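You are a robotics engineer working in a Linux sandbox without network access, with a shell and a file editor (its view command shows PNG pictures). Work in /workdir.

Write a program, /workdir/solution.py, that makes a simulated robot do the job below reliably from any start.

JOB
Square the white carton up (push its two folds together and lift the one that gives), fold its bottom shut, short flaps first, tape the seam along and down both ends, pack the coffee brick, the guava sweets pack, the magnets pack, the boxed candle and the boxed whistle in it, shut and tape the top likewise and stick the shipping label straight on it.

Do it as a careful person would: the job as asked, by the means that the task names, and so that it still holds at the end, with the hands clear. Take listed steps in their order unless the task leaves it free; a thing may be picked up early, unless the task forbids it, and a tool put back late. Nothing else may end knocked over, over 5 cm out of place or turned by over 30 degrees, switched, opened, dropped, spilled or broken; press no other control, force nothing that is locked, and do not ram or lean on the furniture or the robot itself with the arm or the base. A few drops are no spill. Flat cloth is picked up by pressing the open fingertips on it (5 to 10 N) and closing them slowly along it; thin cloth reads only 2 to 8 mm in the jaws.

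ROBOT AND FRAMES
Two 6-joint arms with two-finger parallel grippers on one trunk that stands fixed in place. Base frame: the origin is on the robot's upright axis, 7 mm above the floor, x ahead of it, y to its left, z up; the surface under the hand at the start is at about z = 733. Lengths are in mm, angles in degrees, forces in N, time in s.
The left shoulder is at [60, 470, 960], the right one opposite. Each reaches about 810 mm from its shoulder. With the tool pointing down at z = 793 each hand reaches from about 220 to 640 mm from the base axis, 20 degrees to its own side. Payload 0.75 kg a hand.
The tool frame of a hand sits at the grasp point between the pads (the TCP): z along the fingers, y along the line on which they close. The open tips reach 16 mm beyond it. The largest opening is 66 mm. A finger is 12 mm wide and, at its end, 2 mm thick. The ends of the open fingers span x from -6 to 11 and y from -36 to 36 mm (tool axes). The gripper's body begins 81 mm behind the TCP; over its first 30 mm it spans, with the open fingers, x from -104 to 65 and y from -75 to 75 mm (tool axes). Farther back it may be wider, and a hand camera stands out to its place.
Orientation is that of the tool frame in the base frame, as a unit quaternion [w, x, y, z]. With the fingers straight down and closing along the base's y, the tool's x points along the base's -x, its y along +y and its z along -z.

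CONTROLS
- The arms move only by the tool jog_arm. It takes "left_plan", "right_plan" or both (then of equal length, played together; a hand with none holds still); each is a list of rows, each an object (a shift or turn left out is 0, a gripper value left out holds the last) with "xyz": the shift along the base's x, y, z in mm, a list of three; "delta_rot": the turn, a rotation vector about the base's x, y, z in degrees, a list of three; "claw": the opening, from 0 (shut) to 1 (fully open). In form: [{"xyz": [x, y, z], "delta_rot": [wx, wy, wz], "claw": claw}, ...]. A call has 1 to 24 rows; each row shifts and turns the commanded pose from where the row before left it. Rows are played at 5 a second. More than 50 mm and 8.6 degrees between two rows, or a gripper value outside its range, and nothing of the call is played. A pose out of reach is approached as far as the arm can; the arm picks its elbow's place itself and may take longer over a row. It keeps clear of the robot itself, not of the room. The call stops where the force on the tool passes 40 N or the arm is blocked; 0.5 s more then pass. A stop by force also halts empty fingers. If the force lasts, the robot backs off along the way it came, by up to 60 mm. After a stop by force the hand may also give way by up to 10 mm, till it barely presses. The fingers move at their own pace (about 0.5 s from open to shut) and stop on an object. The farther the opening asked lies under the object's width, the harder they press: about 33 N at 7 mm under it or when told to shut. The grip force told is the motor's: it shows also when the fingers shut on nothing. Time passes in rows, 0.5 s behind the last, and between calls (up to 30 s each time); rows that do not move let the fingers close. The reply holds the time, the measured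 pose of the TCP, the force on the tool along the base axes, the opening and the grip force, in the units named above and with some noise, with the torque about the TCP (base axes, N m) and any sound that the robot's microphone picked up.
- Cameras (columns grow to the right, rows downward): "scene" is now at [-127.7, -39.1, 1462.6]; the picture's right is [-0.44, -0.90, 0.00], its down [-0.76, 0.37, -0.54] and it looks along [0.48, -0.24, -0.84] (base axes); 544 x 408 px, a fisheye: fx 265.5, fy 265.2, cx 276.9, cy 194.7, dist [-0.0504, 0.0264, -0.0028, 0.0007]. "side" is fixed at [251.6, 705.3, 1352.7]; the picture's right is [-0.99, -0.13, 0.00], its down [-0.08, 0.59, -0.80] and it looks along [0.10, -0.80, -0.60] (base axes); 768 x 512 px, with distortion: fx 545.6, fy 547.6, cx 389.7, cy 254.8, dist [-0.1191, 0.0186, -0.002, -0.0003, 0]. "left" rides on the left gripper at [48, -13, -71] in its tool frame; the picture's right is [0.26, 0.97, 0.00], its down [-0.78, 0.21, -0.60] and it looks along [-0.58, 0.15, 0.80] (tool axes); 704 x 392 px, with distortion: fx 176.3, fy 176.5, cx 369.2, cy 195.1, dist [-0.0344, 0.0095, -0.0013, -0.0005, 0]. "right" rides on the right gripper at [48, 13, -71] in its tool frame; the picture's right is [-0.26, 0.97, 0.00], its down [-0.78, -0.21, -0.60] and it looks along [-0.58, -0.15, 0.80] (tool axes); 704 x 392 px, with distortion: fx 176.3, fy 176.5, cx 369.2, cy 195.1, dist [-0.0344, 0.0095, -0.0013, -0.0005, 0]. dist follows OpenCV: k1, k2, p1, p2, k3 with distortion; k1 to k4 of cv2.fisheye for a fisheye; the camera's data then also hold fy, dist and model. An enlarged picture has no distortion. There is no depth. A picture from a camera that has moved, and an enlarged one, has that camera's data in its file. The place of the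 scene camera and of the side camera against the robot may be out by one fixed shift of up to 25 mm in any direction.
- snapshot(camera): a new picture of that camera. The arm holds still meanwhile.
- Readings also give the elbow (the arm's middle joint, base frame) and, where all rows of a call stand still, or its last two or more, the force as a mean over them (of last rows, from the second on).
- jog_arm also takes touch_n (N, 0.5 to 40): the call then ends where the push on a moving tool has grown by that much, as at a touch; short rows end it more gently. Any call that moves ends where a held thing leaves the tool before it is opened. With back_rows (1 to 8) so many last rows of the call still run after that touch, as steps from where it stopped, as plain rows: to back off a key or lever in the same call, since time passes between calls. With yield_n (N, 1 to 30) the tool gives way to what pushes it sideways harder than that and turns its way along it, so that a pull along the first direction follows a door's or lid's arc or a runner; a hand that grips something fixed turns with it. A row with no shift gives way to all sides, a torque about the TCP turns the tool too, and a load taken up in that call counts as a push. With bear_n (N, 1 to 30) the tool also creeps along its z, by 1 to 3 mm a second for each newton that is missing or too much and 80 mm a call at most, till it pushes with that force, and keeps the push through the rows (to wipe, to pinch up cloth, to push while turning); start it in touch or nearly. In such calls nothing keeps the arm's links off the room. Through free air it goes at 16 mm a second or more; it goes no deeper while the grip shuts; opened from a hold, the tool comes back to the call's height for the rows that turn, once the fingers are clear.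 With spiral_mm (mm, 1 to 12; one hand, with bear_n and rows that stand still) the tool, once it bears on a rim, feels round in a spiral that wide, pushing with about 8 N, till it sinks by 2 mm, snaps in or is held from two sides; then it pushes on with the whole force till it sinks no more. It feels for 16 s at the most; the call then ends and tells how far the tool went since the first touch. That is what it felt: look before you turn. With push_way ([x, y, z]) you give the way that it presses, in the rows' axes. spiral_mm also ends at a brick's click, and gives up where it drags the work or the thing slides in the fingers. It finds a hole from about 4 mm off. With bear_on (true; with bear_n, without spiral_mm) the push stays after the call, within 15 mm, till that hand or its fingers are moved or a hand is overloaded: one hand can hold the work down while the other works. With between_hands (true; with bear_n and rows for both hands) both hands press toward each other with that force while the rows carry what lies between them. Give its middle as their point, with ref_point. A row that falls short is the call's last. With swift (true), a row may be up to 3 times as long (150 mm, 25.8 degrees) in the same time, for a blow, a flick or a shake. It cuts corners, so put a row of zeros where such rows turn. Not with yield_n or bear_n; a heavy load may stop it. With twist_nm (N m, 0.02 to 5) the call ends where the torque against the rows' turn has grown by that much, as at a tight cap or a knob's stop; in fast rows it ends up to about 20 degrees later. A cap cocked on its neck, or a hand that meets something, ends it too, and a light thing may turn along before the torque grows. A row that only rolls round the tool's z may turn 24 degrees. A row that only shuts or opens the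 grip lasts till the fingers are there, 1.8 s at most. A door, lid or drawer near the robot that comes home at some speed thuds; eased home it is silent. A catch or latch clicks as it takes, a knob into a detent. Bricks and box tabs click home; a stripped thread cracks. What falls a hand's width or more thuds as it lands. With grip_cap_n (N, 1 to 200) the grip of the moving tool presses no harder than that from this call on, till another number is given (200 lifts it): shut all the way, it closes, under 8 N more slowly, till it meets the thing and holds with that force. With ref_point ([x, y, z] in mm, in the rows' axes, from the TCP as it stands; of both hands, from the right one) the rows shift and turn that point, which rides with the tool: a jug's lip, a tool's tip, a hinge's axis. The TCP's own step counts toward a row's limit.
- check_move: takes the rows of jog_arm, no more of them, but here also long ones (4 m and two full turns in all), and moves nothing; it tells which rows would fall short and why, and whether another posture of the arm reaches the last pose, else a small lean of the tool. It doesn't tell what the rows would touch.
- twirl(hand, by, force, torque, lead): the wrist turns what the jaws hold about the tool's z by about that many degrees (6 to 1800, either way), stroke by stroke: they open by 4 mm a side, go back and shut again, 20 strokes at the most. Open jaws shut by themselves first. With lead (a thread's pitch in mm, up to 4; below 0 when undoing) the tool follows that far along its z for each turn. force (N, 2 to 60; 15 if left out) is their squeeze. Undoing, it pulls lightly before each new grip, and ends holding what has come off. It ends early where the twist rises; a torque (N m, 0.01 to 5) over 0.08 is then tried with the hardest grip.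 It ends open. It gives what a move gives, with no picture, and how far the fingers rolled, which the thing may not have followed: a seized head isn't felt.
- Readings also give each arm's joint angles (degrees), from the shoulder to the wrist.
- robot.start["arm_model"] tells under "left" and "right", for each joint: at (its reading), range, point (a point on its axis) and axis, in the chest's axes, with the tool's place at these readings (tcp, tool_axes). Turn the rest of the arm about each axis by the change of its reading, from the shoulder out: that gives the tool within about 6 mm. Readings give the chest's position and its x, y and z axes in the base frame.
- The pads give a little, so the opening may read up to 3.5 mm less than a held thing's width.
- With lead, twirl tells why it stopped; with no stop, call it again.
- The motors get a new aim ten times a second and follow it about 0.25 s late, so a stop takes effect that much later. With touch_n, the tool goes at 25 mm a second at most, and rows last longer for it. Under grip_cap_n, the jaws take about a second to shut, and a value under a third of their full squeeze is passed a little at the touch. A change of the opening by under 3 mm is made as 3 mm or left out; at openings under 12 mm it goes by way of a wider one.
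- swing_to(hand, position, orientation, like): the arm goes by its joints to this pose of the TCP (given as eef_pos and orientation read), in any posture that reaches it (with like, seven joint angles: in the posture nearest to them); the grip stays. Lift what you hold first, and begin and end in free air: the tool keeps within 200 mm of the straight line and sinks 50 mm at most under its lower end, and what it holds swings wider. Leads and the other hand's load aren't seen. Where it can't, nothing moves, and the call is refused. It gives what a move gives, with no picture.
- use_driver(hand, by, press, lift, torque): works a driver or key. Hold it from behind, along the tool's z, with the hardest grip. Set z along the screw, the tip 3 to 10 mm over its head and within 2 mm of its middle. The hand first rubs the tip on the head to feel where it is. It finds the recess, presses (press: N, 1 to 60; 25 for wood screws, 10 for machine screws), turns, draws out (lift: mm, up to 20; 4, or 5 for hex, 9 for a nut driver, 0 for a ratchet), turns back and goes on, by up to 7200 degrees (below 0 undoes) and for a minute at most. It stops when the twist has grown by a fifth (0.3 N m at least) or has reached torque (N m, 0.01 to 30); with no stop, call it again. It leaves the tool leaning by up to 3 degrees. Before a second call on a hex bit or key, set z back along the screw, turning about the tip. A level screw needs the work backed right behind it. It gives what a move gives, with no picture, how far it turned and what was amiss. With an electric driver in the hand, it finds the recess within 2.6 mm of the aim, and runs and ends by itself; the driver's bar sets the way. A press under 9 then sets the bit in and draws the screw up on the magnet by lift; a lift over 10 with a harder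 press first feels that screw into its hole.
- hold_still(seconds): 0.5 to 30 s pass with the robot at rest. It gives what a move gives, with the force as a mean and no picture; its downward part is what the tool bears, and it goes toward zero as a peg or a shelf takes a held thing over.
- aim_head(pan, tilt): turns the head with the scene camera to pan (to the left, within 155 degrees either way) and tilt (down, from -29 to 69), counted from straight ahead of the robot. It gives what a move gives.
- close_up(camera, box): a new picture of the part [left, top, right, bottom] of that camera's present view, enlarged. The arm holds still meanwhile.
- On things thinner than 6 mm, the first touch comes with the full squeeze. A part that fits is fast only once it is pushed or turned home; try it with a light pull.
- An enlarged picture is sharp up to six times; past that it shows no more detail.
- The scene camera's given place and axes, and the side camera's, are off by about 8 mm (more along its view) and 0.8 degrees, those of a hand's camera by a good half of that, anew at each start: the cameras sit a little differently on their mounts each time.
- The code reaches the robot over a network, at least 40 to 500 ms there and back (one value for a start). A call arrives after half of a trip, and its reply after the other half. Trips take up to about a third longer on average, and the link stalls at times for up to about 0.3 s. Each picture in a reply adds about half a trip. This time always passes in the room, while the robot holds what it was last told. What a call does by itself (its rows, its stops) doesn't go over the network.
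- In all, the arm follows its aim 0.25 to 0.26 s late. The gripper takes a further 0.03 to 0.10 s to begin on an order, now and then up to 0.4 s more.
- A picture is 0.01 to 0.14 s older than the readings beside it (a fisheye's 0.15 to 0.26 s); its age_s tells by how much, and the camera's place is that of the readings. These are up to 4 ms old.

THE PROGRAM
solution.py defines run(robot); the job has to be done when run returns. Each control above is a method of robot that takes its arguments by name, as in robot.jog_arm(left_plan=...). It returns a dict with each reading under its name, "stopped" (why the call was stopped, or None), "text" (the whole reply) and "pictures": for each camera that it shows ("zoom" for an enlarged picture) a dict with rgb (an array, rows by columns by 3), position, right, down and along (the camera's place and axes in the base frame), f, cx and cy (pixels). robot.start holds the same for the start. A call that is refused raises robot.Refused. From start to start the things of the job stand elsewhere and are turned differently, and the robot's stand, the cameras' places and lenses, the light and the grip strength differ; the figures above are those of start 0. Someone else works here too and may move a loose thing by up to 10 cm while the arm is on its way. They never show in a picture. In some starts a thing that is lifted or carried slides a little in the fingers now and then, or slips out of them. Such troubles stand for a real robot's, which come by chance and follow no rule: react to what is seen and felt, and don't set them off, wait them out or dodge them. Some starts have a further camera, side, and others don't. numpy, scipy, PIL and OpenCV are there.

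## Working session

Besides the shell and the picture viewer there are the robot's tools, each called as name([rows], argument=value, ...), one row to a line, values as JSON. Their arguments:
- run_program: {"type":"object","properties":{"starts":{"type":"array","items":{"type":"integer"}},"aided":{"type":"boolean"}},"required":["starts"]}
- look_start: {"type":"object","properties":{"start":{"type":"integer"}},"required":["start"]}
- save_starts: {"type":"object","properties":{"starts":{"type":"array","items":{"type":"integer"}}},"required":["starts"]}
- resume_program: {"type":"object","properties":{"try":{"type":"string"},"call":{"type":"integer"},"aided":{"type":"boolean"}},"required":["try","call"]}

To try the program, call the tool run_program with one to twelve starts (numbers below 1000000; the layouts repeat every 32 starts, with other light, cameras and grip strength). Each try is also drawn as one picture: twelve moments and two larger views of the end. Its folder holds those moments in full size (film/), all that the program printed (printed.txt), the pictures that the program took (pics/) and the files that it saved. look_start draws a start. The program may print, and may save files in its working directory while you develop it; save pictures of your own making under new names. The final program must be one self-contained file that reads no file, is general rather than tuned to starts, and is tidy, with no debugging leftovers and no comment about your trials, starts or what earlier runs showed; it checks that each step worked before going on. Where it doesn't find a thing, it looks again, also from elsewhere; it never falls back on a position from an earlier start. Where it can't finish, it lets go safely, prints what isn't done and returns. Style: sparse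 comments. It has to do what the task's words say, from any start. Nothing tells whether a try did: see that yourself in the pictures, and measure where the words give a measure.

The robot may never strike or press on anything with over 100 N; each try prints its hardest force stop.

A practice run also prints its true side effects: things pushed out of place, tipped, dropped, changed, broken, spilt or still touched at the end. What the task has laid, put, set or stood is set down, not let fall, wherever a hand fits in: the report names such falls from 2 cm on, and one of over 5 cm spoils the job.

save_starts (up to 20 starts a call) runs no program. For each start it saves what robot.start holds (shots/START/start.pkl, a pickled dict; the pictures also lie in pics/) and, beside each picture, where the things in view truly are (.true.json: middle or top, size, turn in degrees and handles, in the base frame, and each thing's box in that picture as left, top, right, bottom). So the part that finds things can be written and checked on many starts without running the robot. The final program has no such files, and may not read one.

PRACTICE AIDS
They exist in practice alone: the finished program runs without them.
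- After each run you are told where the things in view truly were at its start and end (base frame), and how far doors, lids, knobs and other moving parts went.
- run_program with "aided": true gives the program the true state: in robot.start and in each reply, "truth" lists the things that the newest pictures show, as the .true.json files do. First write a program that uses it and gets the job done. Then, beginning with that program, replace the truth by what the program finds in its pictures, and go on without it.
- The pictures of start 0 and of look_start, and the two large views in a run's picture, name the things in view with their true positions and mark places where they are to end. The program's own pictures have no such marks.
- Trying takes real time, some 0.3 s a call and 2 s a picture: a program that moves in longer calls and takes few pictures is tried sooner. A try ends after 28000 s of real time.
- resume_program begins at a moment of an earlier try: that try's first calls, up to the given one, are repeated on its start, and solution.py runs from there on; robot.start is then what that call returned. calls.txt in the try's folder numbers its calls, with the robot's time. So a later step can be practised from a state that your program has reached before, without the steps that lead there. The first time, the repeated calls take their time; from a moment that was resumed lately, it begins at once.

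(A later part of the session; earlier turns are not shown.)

```bash
cd /workdir && sed -n '365,460p' runs/146_start284/calls.txt | awk '{printf "%s:%s:%s ", $1,$2,$4} END{print ""}'; sed -n '600,660p' runs/146_start284/calls.txt | awk '{printf "%s:%s:%s ", $1,$2,$4} END{print ""}'; ls runs/146_start284; ls runs/146_start284/pics | tail -8; cat tools/pm.py; cat tools/mont.py
```

```text
365:711.6:jog_arm 366:712.6:jog_arm 367:713.6:jog_arm 368:714.6:jog_arm 369:714.6:close_up 370:714.8:snapshot 371:717.1:jog_arm 372:718.9:jog_arm 373:720.6:jog_arm 374:720.7:close_up 375:722.4:hold_still 376:722.5:close_up 377:724.8:jog_arm 378:725.8:jog_arm 379:725.9:close_up 380:726.0:snapshot 381:727.9:jog_arm 382:729.7:jog_arm 383:731.1:jog_arm 384:732.9:jog_arm 385:737.2:jog_arm 386:737.3:close_up 387:738.5:close_up 388:738.7:close_up 389:738.9:close_up 390:739.4:close_up 391:740.0:close_up 392:740.1:close_up 393:740.2:close_up 394:740.4:close_up 395:740.5:close_up 396:741.0:close_up 397:741.3:close_up 398:741.6:close_up 399:742.0:close_up 400:742.1:snapshot 401:742.3:snapshot 402:743.0:close_up 403:743.1:close_up 404:743.2:close_up 405:743.9:close_up 406:744.4:close_up 407:749.3:jog_arm 408:749.4:close_up 409:749.5:snapshot 410:751.0:jog_arm 411:752.0:jog_arm 412:753.0:jog_arm 413:754.0:jog_arm 414:754.9:jog_arm 415:755.0:close_up 416:755.1:snapshot 417:757.5:jog_arm 418:759.2:jog_arm 419:761.6:jog_arm 420:763.2:hold_still 421:764.5:jog_arm 422:766.5:jog_arm 423:766.6:close_up 424:771.7:jog_arm 425:771.8:close_up 426:773.0:close_up 427:773.2:close_up 428:773.4:close_up 429:773.9:close_up 430:774.5:close_up 431:774.6:close_up 432:774.8:close_up 433:774.9:close_up 434:775.0:close_up 435:775.6:close_up 436:775.9:close_up 437:776.2:close_up 438:776.5:close_up 439:776.7:snapshot 440:776.8:snapshot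 441:777.5:close_up 442:777.6:close_up 443:777.7:close_up 444:778.3:close_up 445:778.9:close_up 446:783.8:jog_arm 447:783.9:close_up 448:784.0:snapshot 449:785.6:jog_arm 450:786.5:jog_arm 451:786.6:close_up 452:786.8:snapshot 453:789.1:jog_arm 454:791.0:jog_arm 455:792.8:jog_arm 456:792.9:close_up 457:794.6:hold_still 458:794.7:close_up 459:797.0:jog_arm 460:798.0:jog_arm 
600:934.8:jog_arm 601:939.4:jog_arm 602:939.4:close_up 603:939.6:snapshot 604:941.1:jog_arm 605:942.0:jog_arm 606:943.0:jog_arm 607:944.0:jog_arm 608:945.0:jog_arm 609:945.0:close_up 610:945.2:snapshot 611:947.1:jog_arm 612:949.1:jog_arm 613:950.9:jog_arm 614:950.9:close_up 615:956.7:jog_arm 616:960.5:jog_arm 617:961.4:jog_arm 618:962.4:jog_arm 619:963.4:jog_arm 620:964.4:jog_arm 621:964.4:close_up 622:964.5:snapshot 623:968.1:jog_arm 624:969.9:jog_arm 625:971.2:jog_arm 626:974.8:jog_arm 627:974.9:close_up 628:975.0:close_up 629:980.6:jog_arm 630:983.1:jog_arm 631:983.2:close_up 632:983.3:snapshot 633:984.8:jog_arm 634:985.8:jog_arm 635:986.8:jog_arm 636:987.8:jog_arm 637:987.8:close_up 638:988.0:snapshot 639:990.3:jog_arm 640:992.8:jog_arm 641:994.4:hold_still 642:994.5:close_up 643:997.1:hold_still 644:997.2:close_up 645:999.9:hold_still 646:999.9:close_up 647:1002.6:hold_still 648:1002.6:close_up 649:1005.3:hold_still 650:1005.4:close_up 651:1008.0:hold_still 652:1008.1:close_up 653:1010.7:hold_still 654:1010.8:close_up 655:1013.5:hold_still 
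calls.txt
film
film.png
pics
printed.txt
solution.py
700_zoom.json
700_zoom.png
702_zoom.json
702_zoom.png
704_zoom.json
704_zoom.png
706_zoom.json
706_zoom.png
# pm.py run call... : picture files of these calls
import sys,glob,os,re
def picmap(run):
    calls=[int(l.split()[0]) for l in open(f'/workdir/runs/{run}/calls.txt') if l.split()[-1] in('close_up','snapshot')]
    fs=sorted((f for f in glob.glob(f'/workdir/runs/{run}/pics/*.png') if int(os.path.basename(f).split('_')[0])),key=lambda f:int(os.path.basename(f).split('_')[0]))
    return dict(zip(calls[::-1],fs[::-1]))
if __name__=='__main__':
    m=picmap(sys.argv[1]); print(*[m[int(c)] for c in sys.argv[2:]])
import sys,glob,cv2,numpy as np,os
def mont(files,out,cols=3,w=520):
    ims=[]
    for f in files:
        im=cv2.imread(f) if isinstance(f,str) else f
        s=w/im.shape[1]; im=cv2.resize(im,None,fx=s,fy=s,interpolation=cv2.INTER_AREA if s<1 else cv2.INTER_CUBIC)
        if isinstance(f,str): cv2.putText(im,os.path.basename(f)[:-4],(4,16),0,0.5,(0,255,255),1)
        ims.append(im[:,:w])
    rows=[]
    for i in range(0,len(ims),cols):
        r=ims[i:i+cols]; h=max(x.shape[0] for x in r)
        row=np.zeros((h,w*cols,3),np.uint8)
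        for j,x in enumerate(r): row[:x.shape[0],j*w:j*w+x.shape[1]]=x
        rows.append(row)
    cv2.imwrite(out,np.vstack(rows))
if __name__=='__main__':
    mont(sys.argv[3:],'/workdir/view/m.png',int(sys.argv[1]),int(sys.argv[2]))
```

```bash
cd /workdir && cat src/b_arm.py
```

```text
# ---------------------------------------------------------------- arms

ELBOW = vec(59.55, 0, 300)
UPPER_ARM, FOREARM, HAND = norm(ELBOW), 300.0, 199.7
REACH = 594.0
JOINT_MIN = vec(-170, -100, 28, -171, -101, -171)
JOINT_MAX = vec(170, 69, 174, 171, 122, 171)
DEAD_BAND = vec(0.16, 0.97, 0.42, 0.12, 0.2, 0.15)
STIFFNESS = vec(2.5, 4.5, 4.0, 1.2, 1.5, 0.4)  # N m per degree
SAFE_BURDEN = 9.1
TIP = 16.0
OPENING = 66.0


class Arm:
    """Kinematics of one arm. Poses and joints are true ones; the motors read them `error` short."""

    held = np.zeros((0, 4))
    opening = OPENING
    strain = rested = 0
    bends = (1, -1)

    def __init__(self, name, reply):
        self.name = name
        self.side = 1 if name == "left" else -1
        self.shoulder = vec(60, 470 * self.side, 960)
        self.error = np.zeros(6)
        self.mount = np.zeros(6)
        self.lean = np.zeros(6)
        self.load = None
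        self.read(reply)
        self.command = self.forward(self.q + self.sag(self.q))
        self.aim = self.q

    def read(self, reply):
        w, x, y, z = reply[self.name + "_orientation"]
        self.read_pose = pose(reply[self.name + "_eef_pos"], Rotation.from_quat([x, y, z, w]).as_matrix())
        q = np.delete(reply[self.name + "_joint angles"], 2)
        J = self.jacobian(q)[:3]
        miss = self.read_pose[:3, 3] - self.forward(q)[:3, 3]
        self.read_q = q + J.T @ np.linalg.solve(J @ J.T + np.eye(3), miss)
        self.width = reply[self.name + "_gripper_width"]
        self.force = np.array(reply[self.name + "_force"])

    @property
    def q(self):
        return self.read_q + self.error

    @property
    def pose(self):
        return self.forward(self.q)

    @property
    def target(self):
        return self.forward(self.aim)

    def chain(self, q):
        s, q = -self.side, np.transpose(q)
        waist = rz(s * q[0])
        elbow = self.shoulder + waist @ ry(q[1]) @ ELBOW
        forearm = waist @ ry(q[1] + q[2]) @ rz(s * q[3])
        wrist = elbow + FOREARM * forearm[..., 2]
        T = np.zeros(q.shape[1:] + (4, 4)) + np.eye(4)
        T[..., :3, :3] = forearm @ ry(q[4]) @ rz(s * q[5])
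        T[..., :3, 3] = wrist + HAND * T[..., :3, 2]
        return waist, elbow, forearm, wrist, T

    def forward(self, q):
        return self.chain(q)[4]

    def jacobian(self, q):
        """Shift (mm) and turn (degrees) of the tool for one degree of each joint."""
        waist, elbow, forearm, wrist, T = self.chain(q)
        s = -self.side
        about = np.array([s * Z, waist[:, 1], waist[:, 1], s * forearm[:, 2], forearm[:, 1], s * T[:3, 2]])
        levers = T[:3, 3] - np.array([self.shoulder, self.shoulder, elbow, wrist, wrist, wrist])
        return np.c_[np.radians(np.cross(about, levers)), about].T

    def joints(self, poses, bend):
        """Joints for poses with the wrist bent one way, or None if one is out of reach."""
        s, T = -self.side, np.array(poses)
        w = T[:, :3, 3] - HAND * T[:, :3, 2] - self.shoulder
        d = norm(w, axis=1)
        if d.max() > REACH:
            return None
        slope = acos(w[:, 2] / d)
        lift = acos((UPPER_ARM**2 + d * d - FOREARM**2) / (2 * UPPER_ARM * d))
        drop = acos((FOREARM**2 + d * d - UPPER_ARM**2) / (2 * FOREARM * d))
        shoulder = slope - lift - atan2(ELBOW[0], ELBOW[2])
        M = np.moveaxis(ry(-slope - drop) @ rz(-heading(w.T)) @ T[:, :3, :3], 0, 2)
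        q = np.stack([s * heading(w.T), shoulder, slope + drop - shoulder, s * atan2(bend * M[1, 2], bend * M[0, 2]),
                      bend * acos(M[2, 2]), s * atan2(bend * M[2, 1], -bend * M[2, 0])], 1)
        return q if self.allows(q) else None

    def allows(self, q):
        return np.all((q - self.error > JOINT_MIN) & (q - self.error < JOINT_MAX))

    def postures(self, T):
        """A hand that holds something keeps the bend of its wrist."""
        bends = [np.sign(self.aim[4])] if len(self.held) else self.bends
        return [q[0] for q in (self.joints([T], bend) for bend in bends) if q is not None]

    def track(self, poses, q=None):
        """Joints along a path of poses, or None where the arm cannot follow it."""
        q = self.aim if q is None else q
        path = self.joints(poses, np.sign(q[4]))
        if path is None or np.abs(np.diff(path, axis=0, prepend=[q])).max() > 40 or np.abs(path[:, 4]).min() < 6:
            return None
        return path

    def sag(self, q):
        """How far the joints have to be sent on to bear the arm's own weight."""
        waist, elbow, _, wrist, T = self.chain(q)
        out = np.diff([self.shoulder, elbow, wrist, T[:3, 3]], axis=0) @ waist[:, 0] / 300
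        lift = self.jacobian(q)[2]
        return vec(0, out @ [-0.9, -0.8, -0.15], out @ [0, -0.35, -0.2], 0.125 * lift[3], 0.065 * lift[4],
                   -0.25 * self.side * T[2, 1])

    def give(self, q, force, point=(0, 0, 0)):
        """How far the joints yield to a force that acts at a point of the tool."""
        lever = self.forward(q)[:3, :3] @ point
        J = self.jacobian(q)
        return (np.degrees(J[:3]).T @ force + J[3:].T @ np.cross(lever, force)) / 1000 / STIFFNESS

    def burden(self, q):
        """The moment (N m) of the arm and its load about the shoulder."""
        return -STIFFNESS[1] * (self.sag(q) + self.give(q, self.load[0] * Z, self.load[1]))[1]

    def order(self, q, push):
        """The pose to command so that the joints come to q in spite of friction, load and push."""
        strain = np.zeros(6)
        if self.load is not None:
            strain += self.give(q, self.load[0] * Z, self.load[1])
        if push is not None:
            strain += self.give(q, push[:3], push[3:])
        self.lean = np.clip(self.lean + (q + strain - self.aim - self.strain) / (0.1 if push is None else 0.2), -1, 1)
        self.aim, self.strain = q, strain
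        return self.forward(q - self.error + self.sag(q) + strain + DEAD_BAND * self.lean)

    def learn(self, gain=0.7):
        """A miss in free air tells that the commanded pose is not quite where it is taken to be, or that a joint sticks."""
        miss = gain * (self.q - self.aim)
        stuck = np.abs(self.q - self.rested) < 0.3 * np.abs(miss)
        lean = np.clip(self.lean - stuck * miss / DEAD_BAND, -1, 1)
        self.command = nudged(self.command, offset(self.target, self.forward(self.aim + miss + DEAD_BAND * (lean - self.lean))))
        self.lean, self.rested = lean, self.q


class Stroke:
    """Joints for each row of a move, with the opening (mm) and the push (force, tool point) to go with them."""

    def __init__(self, arm, joints, width=None, push=None):
        if joints is None:
            raise Failed(f"the {arm.name} arm does not reach")
        self.arm, self.joints = arm, list(joints)
        self.widths = None if width is None else np.broadcast_to(width, len(self.joints))
        self.pushes = None if push is None else np.broadcast_to(push, (len(self.joints), 6))

    def order(self, i):
        i = min(i, len(self.joints) - 1)
        T = self.arm.order(self.joints[i], None if self.pushes is None else self.pushes[i])
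        return T, None if self.widths is None else self.widths[i]


def stroke(arm, poses, width=None, push=None):
    return Stroke(arm, arm.track(poses), width, push)


def pushing(force, point=(0, 0, TIP)):
    return np.r_[force, point]


class Body:
    """The robot with its two arms and its cameras."""

    def __init__(self, robot):
        self.robot = robot
        self.left, self.right = self.arms = Arm("left", robot.start), Arm("right", robot.start)
        self.head_error, self.balance = np.zeros(6), {}
        self.views = {name: Picture(data) for name, data in robot.start["pictures"].items()}
        self.on_tool = {arm.name: inv(arm.read_pose) @ self.views[arm.name].pose for arm in self.arms}

    def other(self, arm):
        return self.right if arm is self.left else self.left

    def call(self, control, **arguments):
        try:
            reply = getattr(self.robot, control)(**arguments)
        except self.robot.Refused as refusal:
            raise Failed(f"refused: {refusal}") from refusal
        if "left_eef_pos" in reply:
            for arm in self.arms:
                arm.read(reply)
        return reply

    def move(self, control, arms, **arguments):
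        try:
            reply = self.call(control, **arguments)
            trouble = reply["stopped"] or "out of reach" * ("out of reach" in reply["text"])
        except Failed as refusal:
            trouble = str(refusal)
        if trouble:
            for arm in arms:
                arm.command, arm.aim = arm.read_pose, arm.q
            raise Failed(f"a move was {trouble}")
        return reply

    def play(self, *strokes, learn=True, **options):
        """Plays strokes together and returns the sounds heard."""
        orders, heard = [], ""
        last = [s.arm.command for s in strokes]
        for i in range(max(len(s.joints) for s in strokes)):
            goals = [s.order(i) for s in strokes]
            steps = [offset(A, B) for A, (B, _) in zip(last, goals)]
            n = int(max(max(norm(d[:3]) / 48, norm(d[3:]) / 8.4) for d in steps)) + 1
            orders += [[(nudged(A, d * (k + 1) / n), w) for A, d, (_, w) in zip(last, steps, goals)] for k in range(n)]
            last = [B for B, _ in goals]
        orders.append(orders[-1])
        for first in range(0, len(orders), 24):
            plans = {s.arm.name + "_plan": [self.row(s.arm, *both[k]) for both in orders[first:first + 24]]
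                     for k, s in enumerate(strokes)}
            reply = self.move("jog_arm", [s.arm for s in strokes], **plans, **options)
            heard += "".join(line for line in reply["text"].splitlines() if line.startswith("heard"))
        for s in strokes:
            if learn and s.pushes is None:
                s.arm.learn()
        return heard

    @staticmethod
    def row(arm, T, width):
        d = offset(arm.command, T)
        arm.command = T
        row = {"xyz": d[:3].tolist(), "delta_rot": d[3:].tolist()}
        if width is not None:
            arm.opening = width
            row["claw"] = float(np.clip(width / OPENING, 0, 1))
        return row

    def swing(self, arm, q):
        """Takes the wrist through its straight position, which rows cannot do."""
        T = arm.command = arm.order(q, None)
        x, y, z, w = Rotation.from_matrix(T[:3, :3]).as_quat()
        self.move("swing_to", [arm], hand=arm.name, position=T[:3, 3].tolist(), orientation=[w, x, y, z],
                  like=np.insert(q - arm.error, 2, 0).tolist())

    def settle(self, *arms, within=1.5, tries=4):
        for _ in range(tries):
            off = [a for a in arms if norm(offset(a.pose, a.target) * [1, 1, 1, 2, 2, 2]) > within]
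            if not off:
                break
            self.play(*[Stroke(a, [a.aim]) for a in off])

    def touch_down(self, *arms):
        """Lowers hands that are just over something until they rest on it."""
        def resistance(arm):
            return vec(arm.force[2], (arm.pose - arm.target)[2, 3])

        limits = {a: resistance(a) + [7, 3.5] for a in arms}
        for _ in range(9):
            moving = [a for a in arms if np.all(resistance(a) < limits[a])]
            if not moving:
                break
            self.lines(*[(a, shifted(a.target, -2 * Z)) for a in moving], learn=False)

    def line(self, arm, *poses, step=25.0, turn=5.0, width=None, push=None, **options):
        return self.play(stroke(arm, through([arm.target, *poses], step, turn), width, push), **options)

    def approach(self, arm, *poses, **options):
        """A line on which the robot may stop a little short, to keep off its platform."""
        if not succeeds(partial(self.line, arm, *poses, **options)) and norm(offset(arm.pose, poses[-1])) > 11:
            raise Failed(f"the {arm.name} hand is held up")

    def lines(self, *goals, step=25.0, **options):
        return self.play(*[stroke(arm, between(arm.target, T, step)) for arm, T in goals], **options)

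    def grip(self, arm, width, **options):
        arm.opening = width
        rows = [{"claw": float(np.clip(width / OPENING, 0, 1))}] * 3
        self.call("jog_arm", **{arm.name + "_plan": rows}, **options)

    def placed(self, camera, picture):
        """Puts a picture's camera where it truly is."""
        if camera == "scene":
            picture.pose = nudged(picture.read_pose, self.head_error)
        else:
            arm = getattr(self, camera)
            picture.read_q = arm.read_q
            picture.pose = arm.pose @ nudged(self.on_tool[camera], arm.mount)
        return picture

    def snapshot(self, camera):
        self.views[camera] = Picture(self.call("snapshot", camera=camera)["pictures"][camera])
        return self.placed(camera, self.views[camera].copy())

    def close_up(self, camera, points):
        """An enlarged picture that holds these points."""
        view = self.placed(camera, self.views[camera].copy())
        size = vec(*view.rgb.shape[1::-1])
        uv = np.clip(view.project(points), 0, size)
        half = np.maximum(np.ptp(uv, axis=0) / 2, size / 12)
        middle = np.clip((uv.min(0) + uv.max(0)) / 2, half, size - half)
        box = [int(v) for v in np.r_[middle - half, middle + half]]
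        return self.placed(camera, Picture(self.call("close_up", camera=camera, box=box)["pictures"]["zoom"]))
```

```bash
cd /workdir && cat src/m_job.py src/u_main.py
```

```text
# ---------------------------------------------------------------- what is known of the work

CAMERAS = "scene", "left", "right"


class Job:
    def __init__(self, body, table):
        self.body, self.table = body, table
        self.top = self.carton = self.gun = self.gun_home = self.label = self.label_grip = self.carried = None
        self.skew, self.upper, self.lower = FLAT, np.zeros(4), np.zeros(4)
        self.things, self.packed, self.places = {}, {}, {}
        self.platform, self.leaflet, self.overview, self.missed = PLATFORM, [], [], []
        self.tape_laid = self.label_laid = False
        self.leeway, self.strips = np.inf, 0

    @property
    def lid(self):
        """The frame of the shut upper face: x to the left end, y toward the robot."""
        return self.carton @ pose([0, 0, HALF_HEIGHT + BOARD / 2])

    @property
    def gun_held(self):
        return any(arm.load for arm in self.body.arms)

    @property
    def packer(self):
        """The left hand does most of the packing, unless the table ends short of its side."""
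        return self.body.arms[int(self.inland(vec(420, 230, 0)) < 0)]

    def furniture(self):
        return [(pose([600, 0, self.table - 50]), vec(1200, 2000, 100)), self.platform, *ARM_BASES]

    def fixtures(self, *without):
        boxes = list(self.leaflet)
        if self.label is not None and "label" not in without:
            boxes.append((self.label @ pose([14, 0, -37]), vec(144, 120, 76)))
        if self.gun is not None and not self.gun_held and "tape gun" not in without:
            boxes += [(self.gun @ pose(middle), vec(*size)) for middle, size in GUN_BOXES]
        return boxes

    def room(self, *without):
        boxes = self.furniture() + self.fixtures(*without) + [box for name, box in self.things.items() if name not in without]
        if self.carton is not None and "carton" not in without:
            boxes += carton_boxes(self.carton, self.upper, self.lower, self.skew)
        return boxes

    def inland(self, points):
        """How far these points lie within the table's edge."""
        return (self.top[1] / 2 - np.abs(apply(inv(self.top[0]), points)[..., :2])).min(-1)

    def fly(self, *goals, without=()):
        """Takes arms to (arm, joints or the poses to follow next, opening) through free air."""
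        goals = [(arm, entry(arm, to) if isinstance(to, list) else to, width) for arm, to, width in goals]
        for arm, q, _ in goals:
            if q is None:
                raise Failed(f"the {arm.name} arm does not reach")
        if goals:
            self.overview = []
            travel(self.body, self.room(*without), *goals)

    def park(self, *arms):
        self.fly(*[(arm, PARKED, OPENING) for arm in arms or self.body.arms if joint_distance(arm.aim, PARKED) > 10 and not len(arm.held)])

    def peer(self):
        """Holds the free hands high over the table, from where their cameras see behind the carton."""
        with suppress(Failed):
            self.fly(*[(arm, [pose([460, 150 * arm.side, self.table + 330], pointing(-38 * arm.side, 80))], OPENING)
                       for arm in self.body.arms if not len(arm.held)])

    def look(self, camera, name=None, points=None):
        """A picture, enlarged around the points if they are far, with all that may hide the named thing in it."""
        body = self.body
        wide = points is None or camera != "scene" and norm(points.mean(0) - getattr(body, camera).pose[:3, 3]) < 180
        picture = body.snapshot(camera) if wide else body.close_up(camera, points)
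        picture.balanced = np.float32(picture.rgb * body.balance[camera])
        centres, radii = zip(*[arm_spheres(arm, arm.q, arm.width, bare=True) for arm in body.arms])
        picture.spheres = np.hstack(centres)[0], np.hstack(radii)
        picture.boxes = [(self.platform[0], self.platform[1] + 4)] + (self.room(name)[2:] if name else [])
        return picture

    def whole_table(self):
        parts = TABLE_PARTS + [part for part in OUTER_PARTS if self.inland(part.mean(0)) > 0]
        self.overview = self.overview or [self.look("scene", None, part + self.table * Z) for part in parts]
        return self.overview

    def likely(self, name, height, outlines, turns, pictures):
        plan = Plan(self.table + height, (100, -1070), (860, 930), 4.0)
        alike = [box for other, box in self.things.items() if other != name and THINGS[other][1] in outlines]
        free = np.minimum(self.inland(plan.points) + 25, gaps(plan.points, 0, self.fixtures(name) + alike)) > 12
        return candidates(pictures, plan, outlines, turns, 3, free)

    def seek(self, name, span, refine, expected, guesses=None, hands=(), solids=None):
        """What refine(pictures, pose) finds at the expected pose, or else at one of the guesses for the whole table.

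        Given its solids, the thing is also sought as it might have fallen."""
        def closely(T, cameras, least=23, refine=refine, span=span):
            result = refine([self.look(camera, name, apply(T, span)) for camera in cameras], T)
            if sure(*result[-2:], least):
                yield result

        def widely(stance, cameras):
            stance()
            return self.whole_table() + [self.look(camera) for camera in cameras[1:]]

        def sightings():
            if expected is not None:
                yield from closely(expected, ["scene"] + [arm.name for arm in hands], 14)
            for stance, cameras in ((self.park, CAMERAS[:1]), (self.park, CAMERAS), (self.peer, CAMERAS)) if guesses else ():
                for T in guesses(widely(stance, cameras)) + [expected] * (expected is not None):
                    yield from closely(T, cameras)
            if guesses and solids:
                fallen = partial(fit_fallen, solids=solids, table=self.table, rests=self.room(name))
                for T in self.likely(name, 25, {solids[0].colour: circle(0, 0, 30)}, [0], widely(self.park, CAMERAS)):
                    yield from closely(T, CAMERAS, refine=fallen, span=box_corners([2.2, 2.2, 0.6]) * span.max())

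        fair = []
        for *state, found, seen in sightings():
            fair.append((found / seen, state))
            if found > 0.64 * seen:
                break
        if not fair:
            raise Failed(f"the {name} is not to be seen")
        return max(fair, key=lambda sighting: sighting[0])[1]

    def see_carton(self, *hands, anywhere=False, by=fit_carton):
        def refine(pictures, C):
            return by(pictures, C, *shape)

        def guesses(pictures):
            if self.carton is None:
                outline = {"white": rectangle((414, 270))}
                return [T @ pose(R=rx(-90)) for T in self.likely("carton", 7, outline, range(45, 136, 5), pictures)]
            C, *shape[:], _, _ = search_carton(pictures, self.carton, self.skew, self.upper, self.lower)
            return [C]

        if self.carton is not None:
            self.carton, self.skew, self.upper, self.lower = seated(self.table, self.carton, self.skew, self.upper, self.lower)
        shape = [self.skew, self.upper, self.lower]
        boxes = carton_boxes(np.eye(4), self.upper, self.lower, self.skew)
        if anywhere or by is not fit_carton:
            boxes += carton_boxes(np.eye(4), skew=50 * anywhere)
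        span = np.vstack([apply(T, box_corners(size + 50)) for T, size in boxes])
        self.carton, self.skew, self.upper, self.lower = self.seek("carton", span, refine, self.carton, anywhere and guesses, hands)
        return self.carton

    def see_gun(self, *hands, anywhere=False):
        def guesses(pictures):
            parts = {"red": rectangle((136, 40), (-88, -17)), "not wood": circle(36, 8, 64)}
            return [shifted(T, -32 * Z) for T in self.likely("tape gun", 32, parts, range(0, 360, 10), pictures)]

        def refine(pictures, T):
            if self.lies_flat(T):
                return fit_pose(pictures, levelled(T, self.table), GUN_SOLIDS, on_table(12, 6))
            return fit_pose(pictures, T, GUN_SOLIDS, [6] * 6)

        self.gun, = self.seek("tape gun", GUN_SPAN, refine, self.gun, anywhere and guesses, hands, GUN_SOLIDS)
        return self.gun

    def lies_flat(self, T, height=0):
        return norm(offset(T, levelled(T, self.table + height))) < 12

    def see_label(self, *hands, anywhere=False):
        def guesses(pictures):
            feeder = {"black": rectangle((200, 140))}
            return [T @ pose([-20, 0, 37]) for T in self.likely("label", 38, feeder, range(-60, 61, 10), pictures)]

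        refine = partial(fit_pose, solids=LABEL_SOLIDS, spread=on_table(14, 10))
        self.label, = self.seek("label", box_corners([220, 190, 0]), refine, self.label, anywhere and guesses, hands)
        return self.label

    def see_thing(self, name, *hands, anywhere=False):
        place, size = self.things.get(name, (None, vec(*THINGS[name][0])))
        solids = [block(size, THINGS[name][1], piece=12)]

        def refine(pictures, T):
            ground = levelled(T, self.table + 10 * self.over_carton(T))
            either = size[2] > size[1] + 5 or anywhere and size[1] > size[2] + 5
            sides = [pose(size[2] / 2 * Z), pose(size[1] / 2 * Z, rx(90))][:1 + either]
            fits = [fit_pose(pictures, ground @ pose(R=rz(turn)) @ side, solids, on_table(10, 14), inv(side))
                    for side in sides for turn in (0, -35, 35, 90)[:1 + 3 * anywhere]]
            if not self.lies_flat(T, size[2] / 2):
                fits.append(fit_pose(pictures, T, solids, [6] * 6))
            return max(fits, key=lambda fit: merit(fit) - fit[0][2, 3] / 6 + min(lowest([(fit[0], size)]), self.table - 5))

        guesses = partial(self.likely, name, size[2] / 2, {solids[0].colour: rectangle(size + 20)}, range(0, 180, 15))
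        if anywhere and place is not None and place[2, 2] < cos(12):  # one picture does not tell how a thing leans
            place = None
        T, = self.seek(name, box_corners([180, 180, 40]), refine, place, anywhere and guesses, hands, solids)
        self.things[name] = face_up(T, size)
        return self.things[name]

    def shows_colour(self, name, arm):
        """Whether a thing is where it was put, for places too dark and narrow to see its edges."""
        place, size = self.things[name]
        pictures = [self.look(camera, name, apply(place, box_corners(size + 80))) for camera in ("scene", arm.name)]
        shown, seen = colour_at(pictures, apply(place, Plan(size[2] / 2, -size[:2] / 2, size[:2] / 2).points), THINGS[name][1])
        return shown.sum() >= 0.08 * seen.sum()

    def over_carton(self, T, margin=0):
        extent = (207, np.inf, 135) if self.skew > 75 else (HALF_LENGTH, HALF_WIDTH, HALF_HEIGHT)
        return np.all(np.abs(apply(inv(self.carton), T[:3, 3])) + margin < extent)

    def see_held(self, name, arm, grip):
        """The grip that the hand truly has on a thing."""
        size = self.things[name][1]
        askew = np.clip(3 * (arm.width - size[1]), 1.5, 14)
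        refine = partial(fit_pose, solids=[block(size, THINGS[name][1], piece=12)], spread=(7, 1.5, 6, askew, 12, askew), pivot=grip)
        T, = self.seek(name, box_corners(size + 70), refine, arm.pose @ inv(grip), hands=[arm])
        return inv(T) @ arm.pose

    def see_held_gun(self, arm, grip, sags=(0,)):
        def refine(pictures, T):
            pivot = grip @ pose([3.5, 0, 6.6])
            slips = [pose(out * Z, ry(-sag)) for sag in sags for out in (0, 18)[:len(sags)]]
            return best_fit(fit_pose(pictures, T @ pivot @ slip @ inv(pivot), GUN_SOLIDS, (6, 6, 6, 3, 6, 4), pivot) for slip in slips)

        T, = self.seek("tape gun", GUN_SPAN, refine, arm.pose @ inv(grip))
        return inv(T) @ arm.pose

    def see_held_label(self):
        """Finds the grip on the label as it will be once that lies flat."""
        pinch, right, grip = pose(LABEL_PINCH), self.body.right, self.label_grip

        def refine(pictures, hanging):
            def model(x, droop=LABEL_DROOP):
                return [right.pose @ inv(grip) @ pinch @ pose(x[:3], rz(x[3]) @ ry(droop + x[4]) @ rx(x[5])) @ inv(pinch)]
            x, found, seen = fit(pictures, LABEL_SOLIDS, model, (5, 10, 2, 8, 8, 2))
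            return model(x * [1, 1, 0, 1, 0, 0], 0)[0], found, seen

        T, = self.seek("label", box_corners([170, 150, 70]) - 35 * Z, refine, right.pose @ inv(grip))
        self.label_grip = inv(T) @ right.pose
        return self.label_grip

    def see_stuck_label(self):
        """White on white, its edges are sure to show only where they cross the tape."""
        def refine(pictures, T):
            T, found, seen = fit_pose(pictures, T, [block(LABEL_SIZE, "white", piece=8)], on_table(10, 8))
            return T, found, seen / 2

        T, = self.seek("label", box_corners([220, 190, 0]), refine, self.lid @ pose(LABEL_SPOT + Z))
        return inv(self.lid) @ T

    def survey(self):
        wide = self.look("scene")
        self.top = find_table(wide, self.table)
        self.platform = find_platform(self.whole_table())
        self.leaflet = find_leaflet(wide, self.top[0])
        for see in self.sightings():
            see(anywhere=True)
        self.gun_home = self.gun

    def sightings(self):
        yield partial(self.see_carton, by=fit_flaps)
        if self.label_grip is None:
            yield self.see_label
        if not self.gun_held:
            yield self.see_gun
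        yield from [partial(self.see_thing, name) for name in THINGS if name not in self.packed]

    def look_round(self):
        """What is hidden is taken to lie where it was last seen."""
        for see in self.sightings():
            with suppress(Failed):
                see(anywhere=True)
            self.park()
# ---------------------------------------------------------------- the job


def survey(job):
    job.survey()
    choose_places(job)


def open_carton(job):
    if lying(job.carton) and (abs(job.skew) > 12 or max(job.upper[0], job.lower[0]) < 20):
        bring(job, slide_carton, job.places["squaring"], 16)
        square_up(job)


def stand_up(job):
    open_carton(job)
    if lying(job.carton):
        bring(job, slide_carton, job.places["squaring"] + SQUARED_SHIFT, np.inf)
        lift_carton(job, job.places["work"])


def shut_flaps(job):
    work = job.places["work"]
    if job.lower.any() and job.upper.max() < 15:
        bring(job, drag_open_carton, work, 14)
    if job.upper.min() < CREASED:
        return_gun(job)
        bring(job, lift_carton, work, 32)
        fold_flaps(job)
    if distance_from(job.carton, work + TAPING_SHIFT) > min(55, job.leeway):
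        return_gun(job)
        bring(job, slide_carton, work, 22)


def tape_seam(job):
    left, right = job.body.arms
    if not job.tape_laid:
        if not job.gun_held:
            ready_gun(job, 70)
        shut_flaps(job)
        if not job.gun_held:
            pick_gun(job)
        if right.load and right.width > DEEP_WIDTH:
            pass_gun(job)
        if left.load:
            take_gun_deep(job)
        lay_tape(job)
        job.tape_laid, job.strips = True, job.strips + 1
    return_gun(job)
    face_ends(job)
    taped, job.tape_laid = seam_is_taped(job), False
    if not taped:
        raise Failed("the tape does not cover the seam and both ends")


def fill(job):
    for place in (packing_places(job) * 2)[:3]:
        if left_to_pack(job):
            bring(job, drag_open_carton, place, 35)
        for _ in range(15):
            if not (left_to_pack(job) and pack_one(job)):
                break
    if left_to_pack(job):
        name = left_to_pack(job)[0]
        drag_thing(job, name)  # so that the next try finds it handier
        raise Failed(f"no hand can take the {name} to the carton")


def stick_label(job):
    if job.label_grip is None:
        take_label(job)
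    if not job.label_laid:
        lay_label(job)
    press_label(job)
    job.park()
    label = job.see_stuck_label()
    if abs(heading(label[:3, 0])) > 12 or abs(label[1, 3]) + LABEL_SIZE[1] / 2 > HALF_WIDTH + 3:
        raise Failed("the label does not lie straight on the lid")


def tidy_up(job):
    return_gun(job)
    ready_gun(job, 35)
    job.park()


STEPS = {"find the things": survey, "make room": make_room, "square the carton up": open_carton, "stand it up": stand_up,
         "fold its bottom shut": shut_flaps, "tape its bottom": tape_seam, "turn it over": turn_over, "pack it": fill,
         "fold its top shut": shut_flaps, "tape its top": tape_seam, "stick the label on": stick_label, "put the tape gun back": tidy_up}


def let_go(job):
    """Frees the hands that hold nothing aloft, and backs them off."""
    body = job.body
    body.call("hold_still", seconds=1)
    for arm in body.arms:
        if arm.opening > 0 or arm.width < 6 and (job.label_grip is None or job.label_laid):
            arm.held, arm.load, arm.bends = Arm.held, None, Arm.bends
        if not len(arm.held) and joint_distance(arm.aim, PARKED) > 10:
            body.grip(arm, 55 if 1 < arm.width < 6 else min(arm.width + 12, OPENING))
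            any(succeeds(partial(body.line, arm, T, step=12)) for T in (backed(arm.target, 60), shifted(arm.target, 60 * Z)))


def recover(job):
    let_go(job)
    with suppress(Failed):
        job.see_carton(by=fit_flaps)
    if job.carried and len(job.carried[1].held):
        put(job, *job.carried, job.things[job.carried[0]][0], 70)
    job.carried = None
    job.park()
    job.look_round()


def attempt(job, step, tries=12):
    for k in range(tries):
        job.leeway = 14 if k % 3 == 2 else np.inf  # how far off its place the carton may stay
        try:
            if k:
                recover(job)
            if k % 4 == 3:  # a fresh grip may do better
                return_gun(job)
            return step(job)
        except Exception:
            log("TROUBLE", *last_trouble())
            if k == tries - 1:
                raise


def give_up(job):
    for action in (recover, return_gun, let_go, Job.park):
        with suppress(Exception):
            action(job)


def run(robot):
    job, to_do = None, list(STEPS)
    try:
        body = Body(robot)
        job = Job(body, calibrate(body))
        while to_do:
            attempt(job, STEPS[to_do[0]])
            del to_do[0]
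    except Exception as trouble:
        if job:
            give_up(job)
        print(f"Not done: {', '.join(to_do)} ({trouble}).")
```

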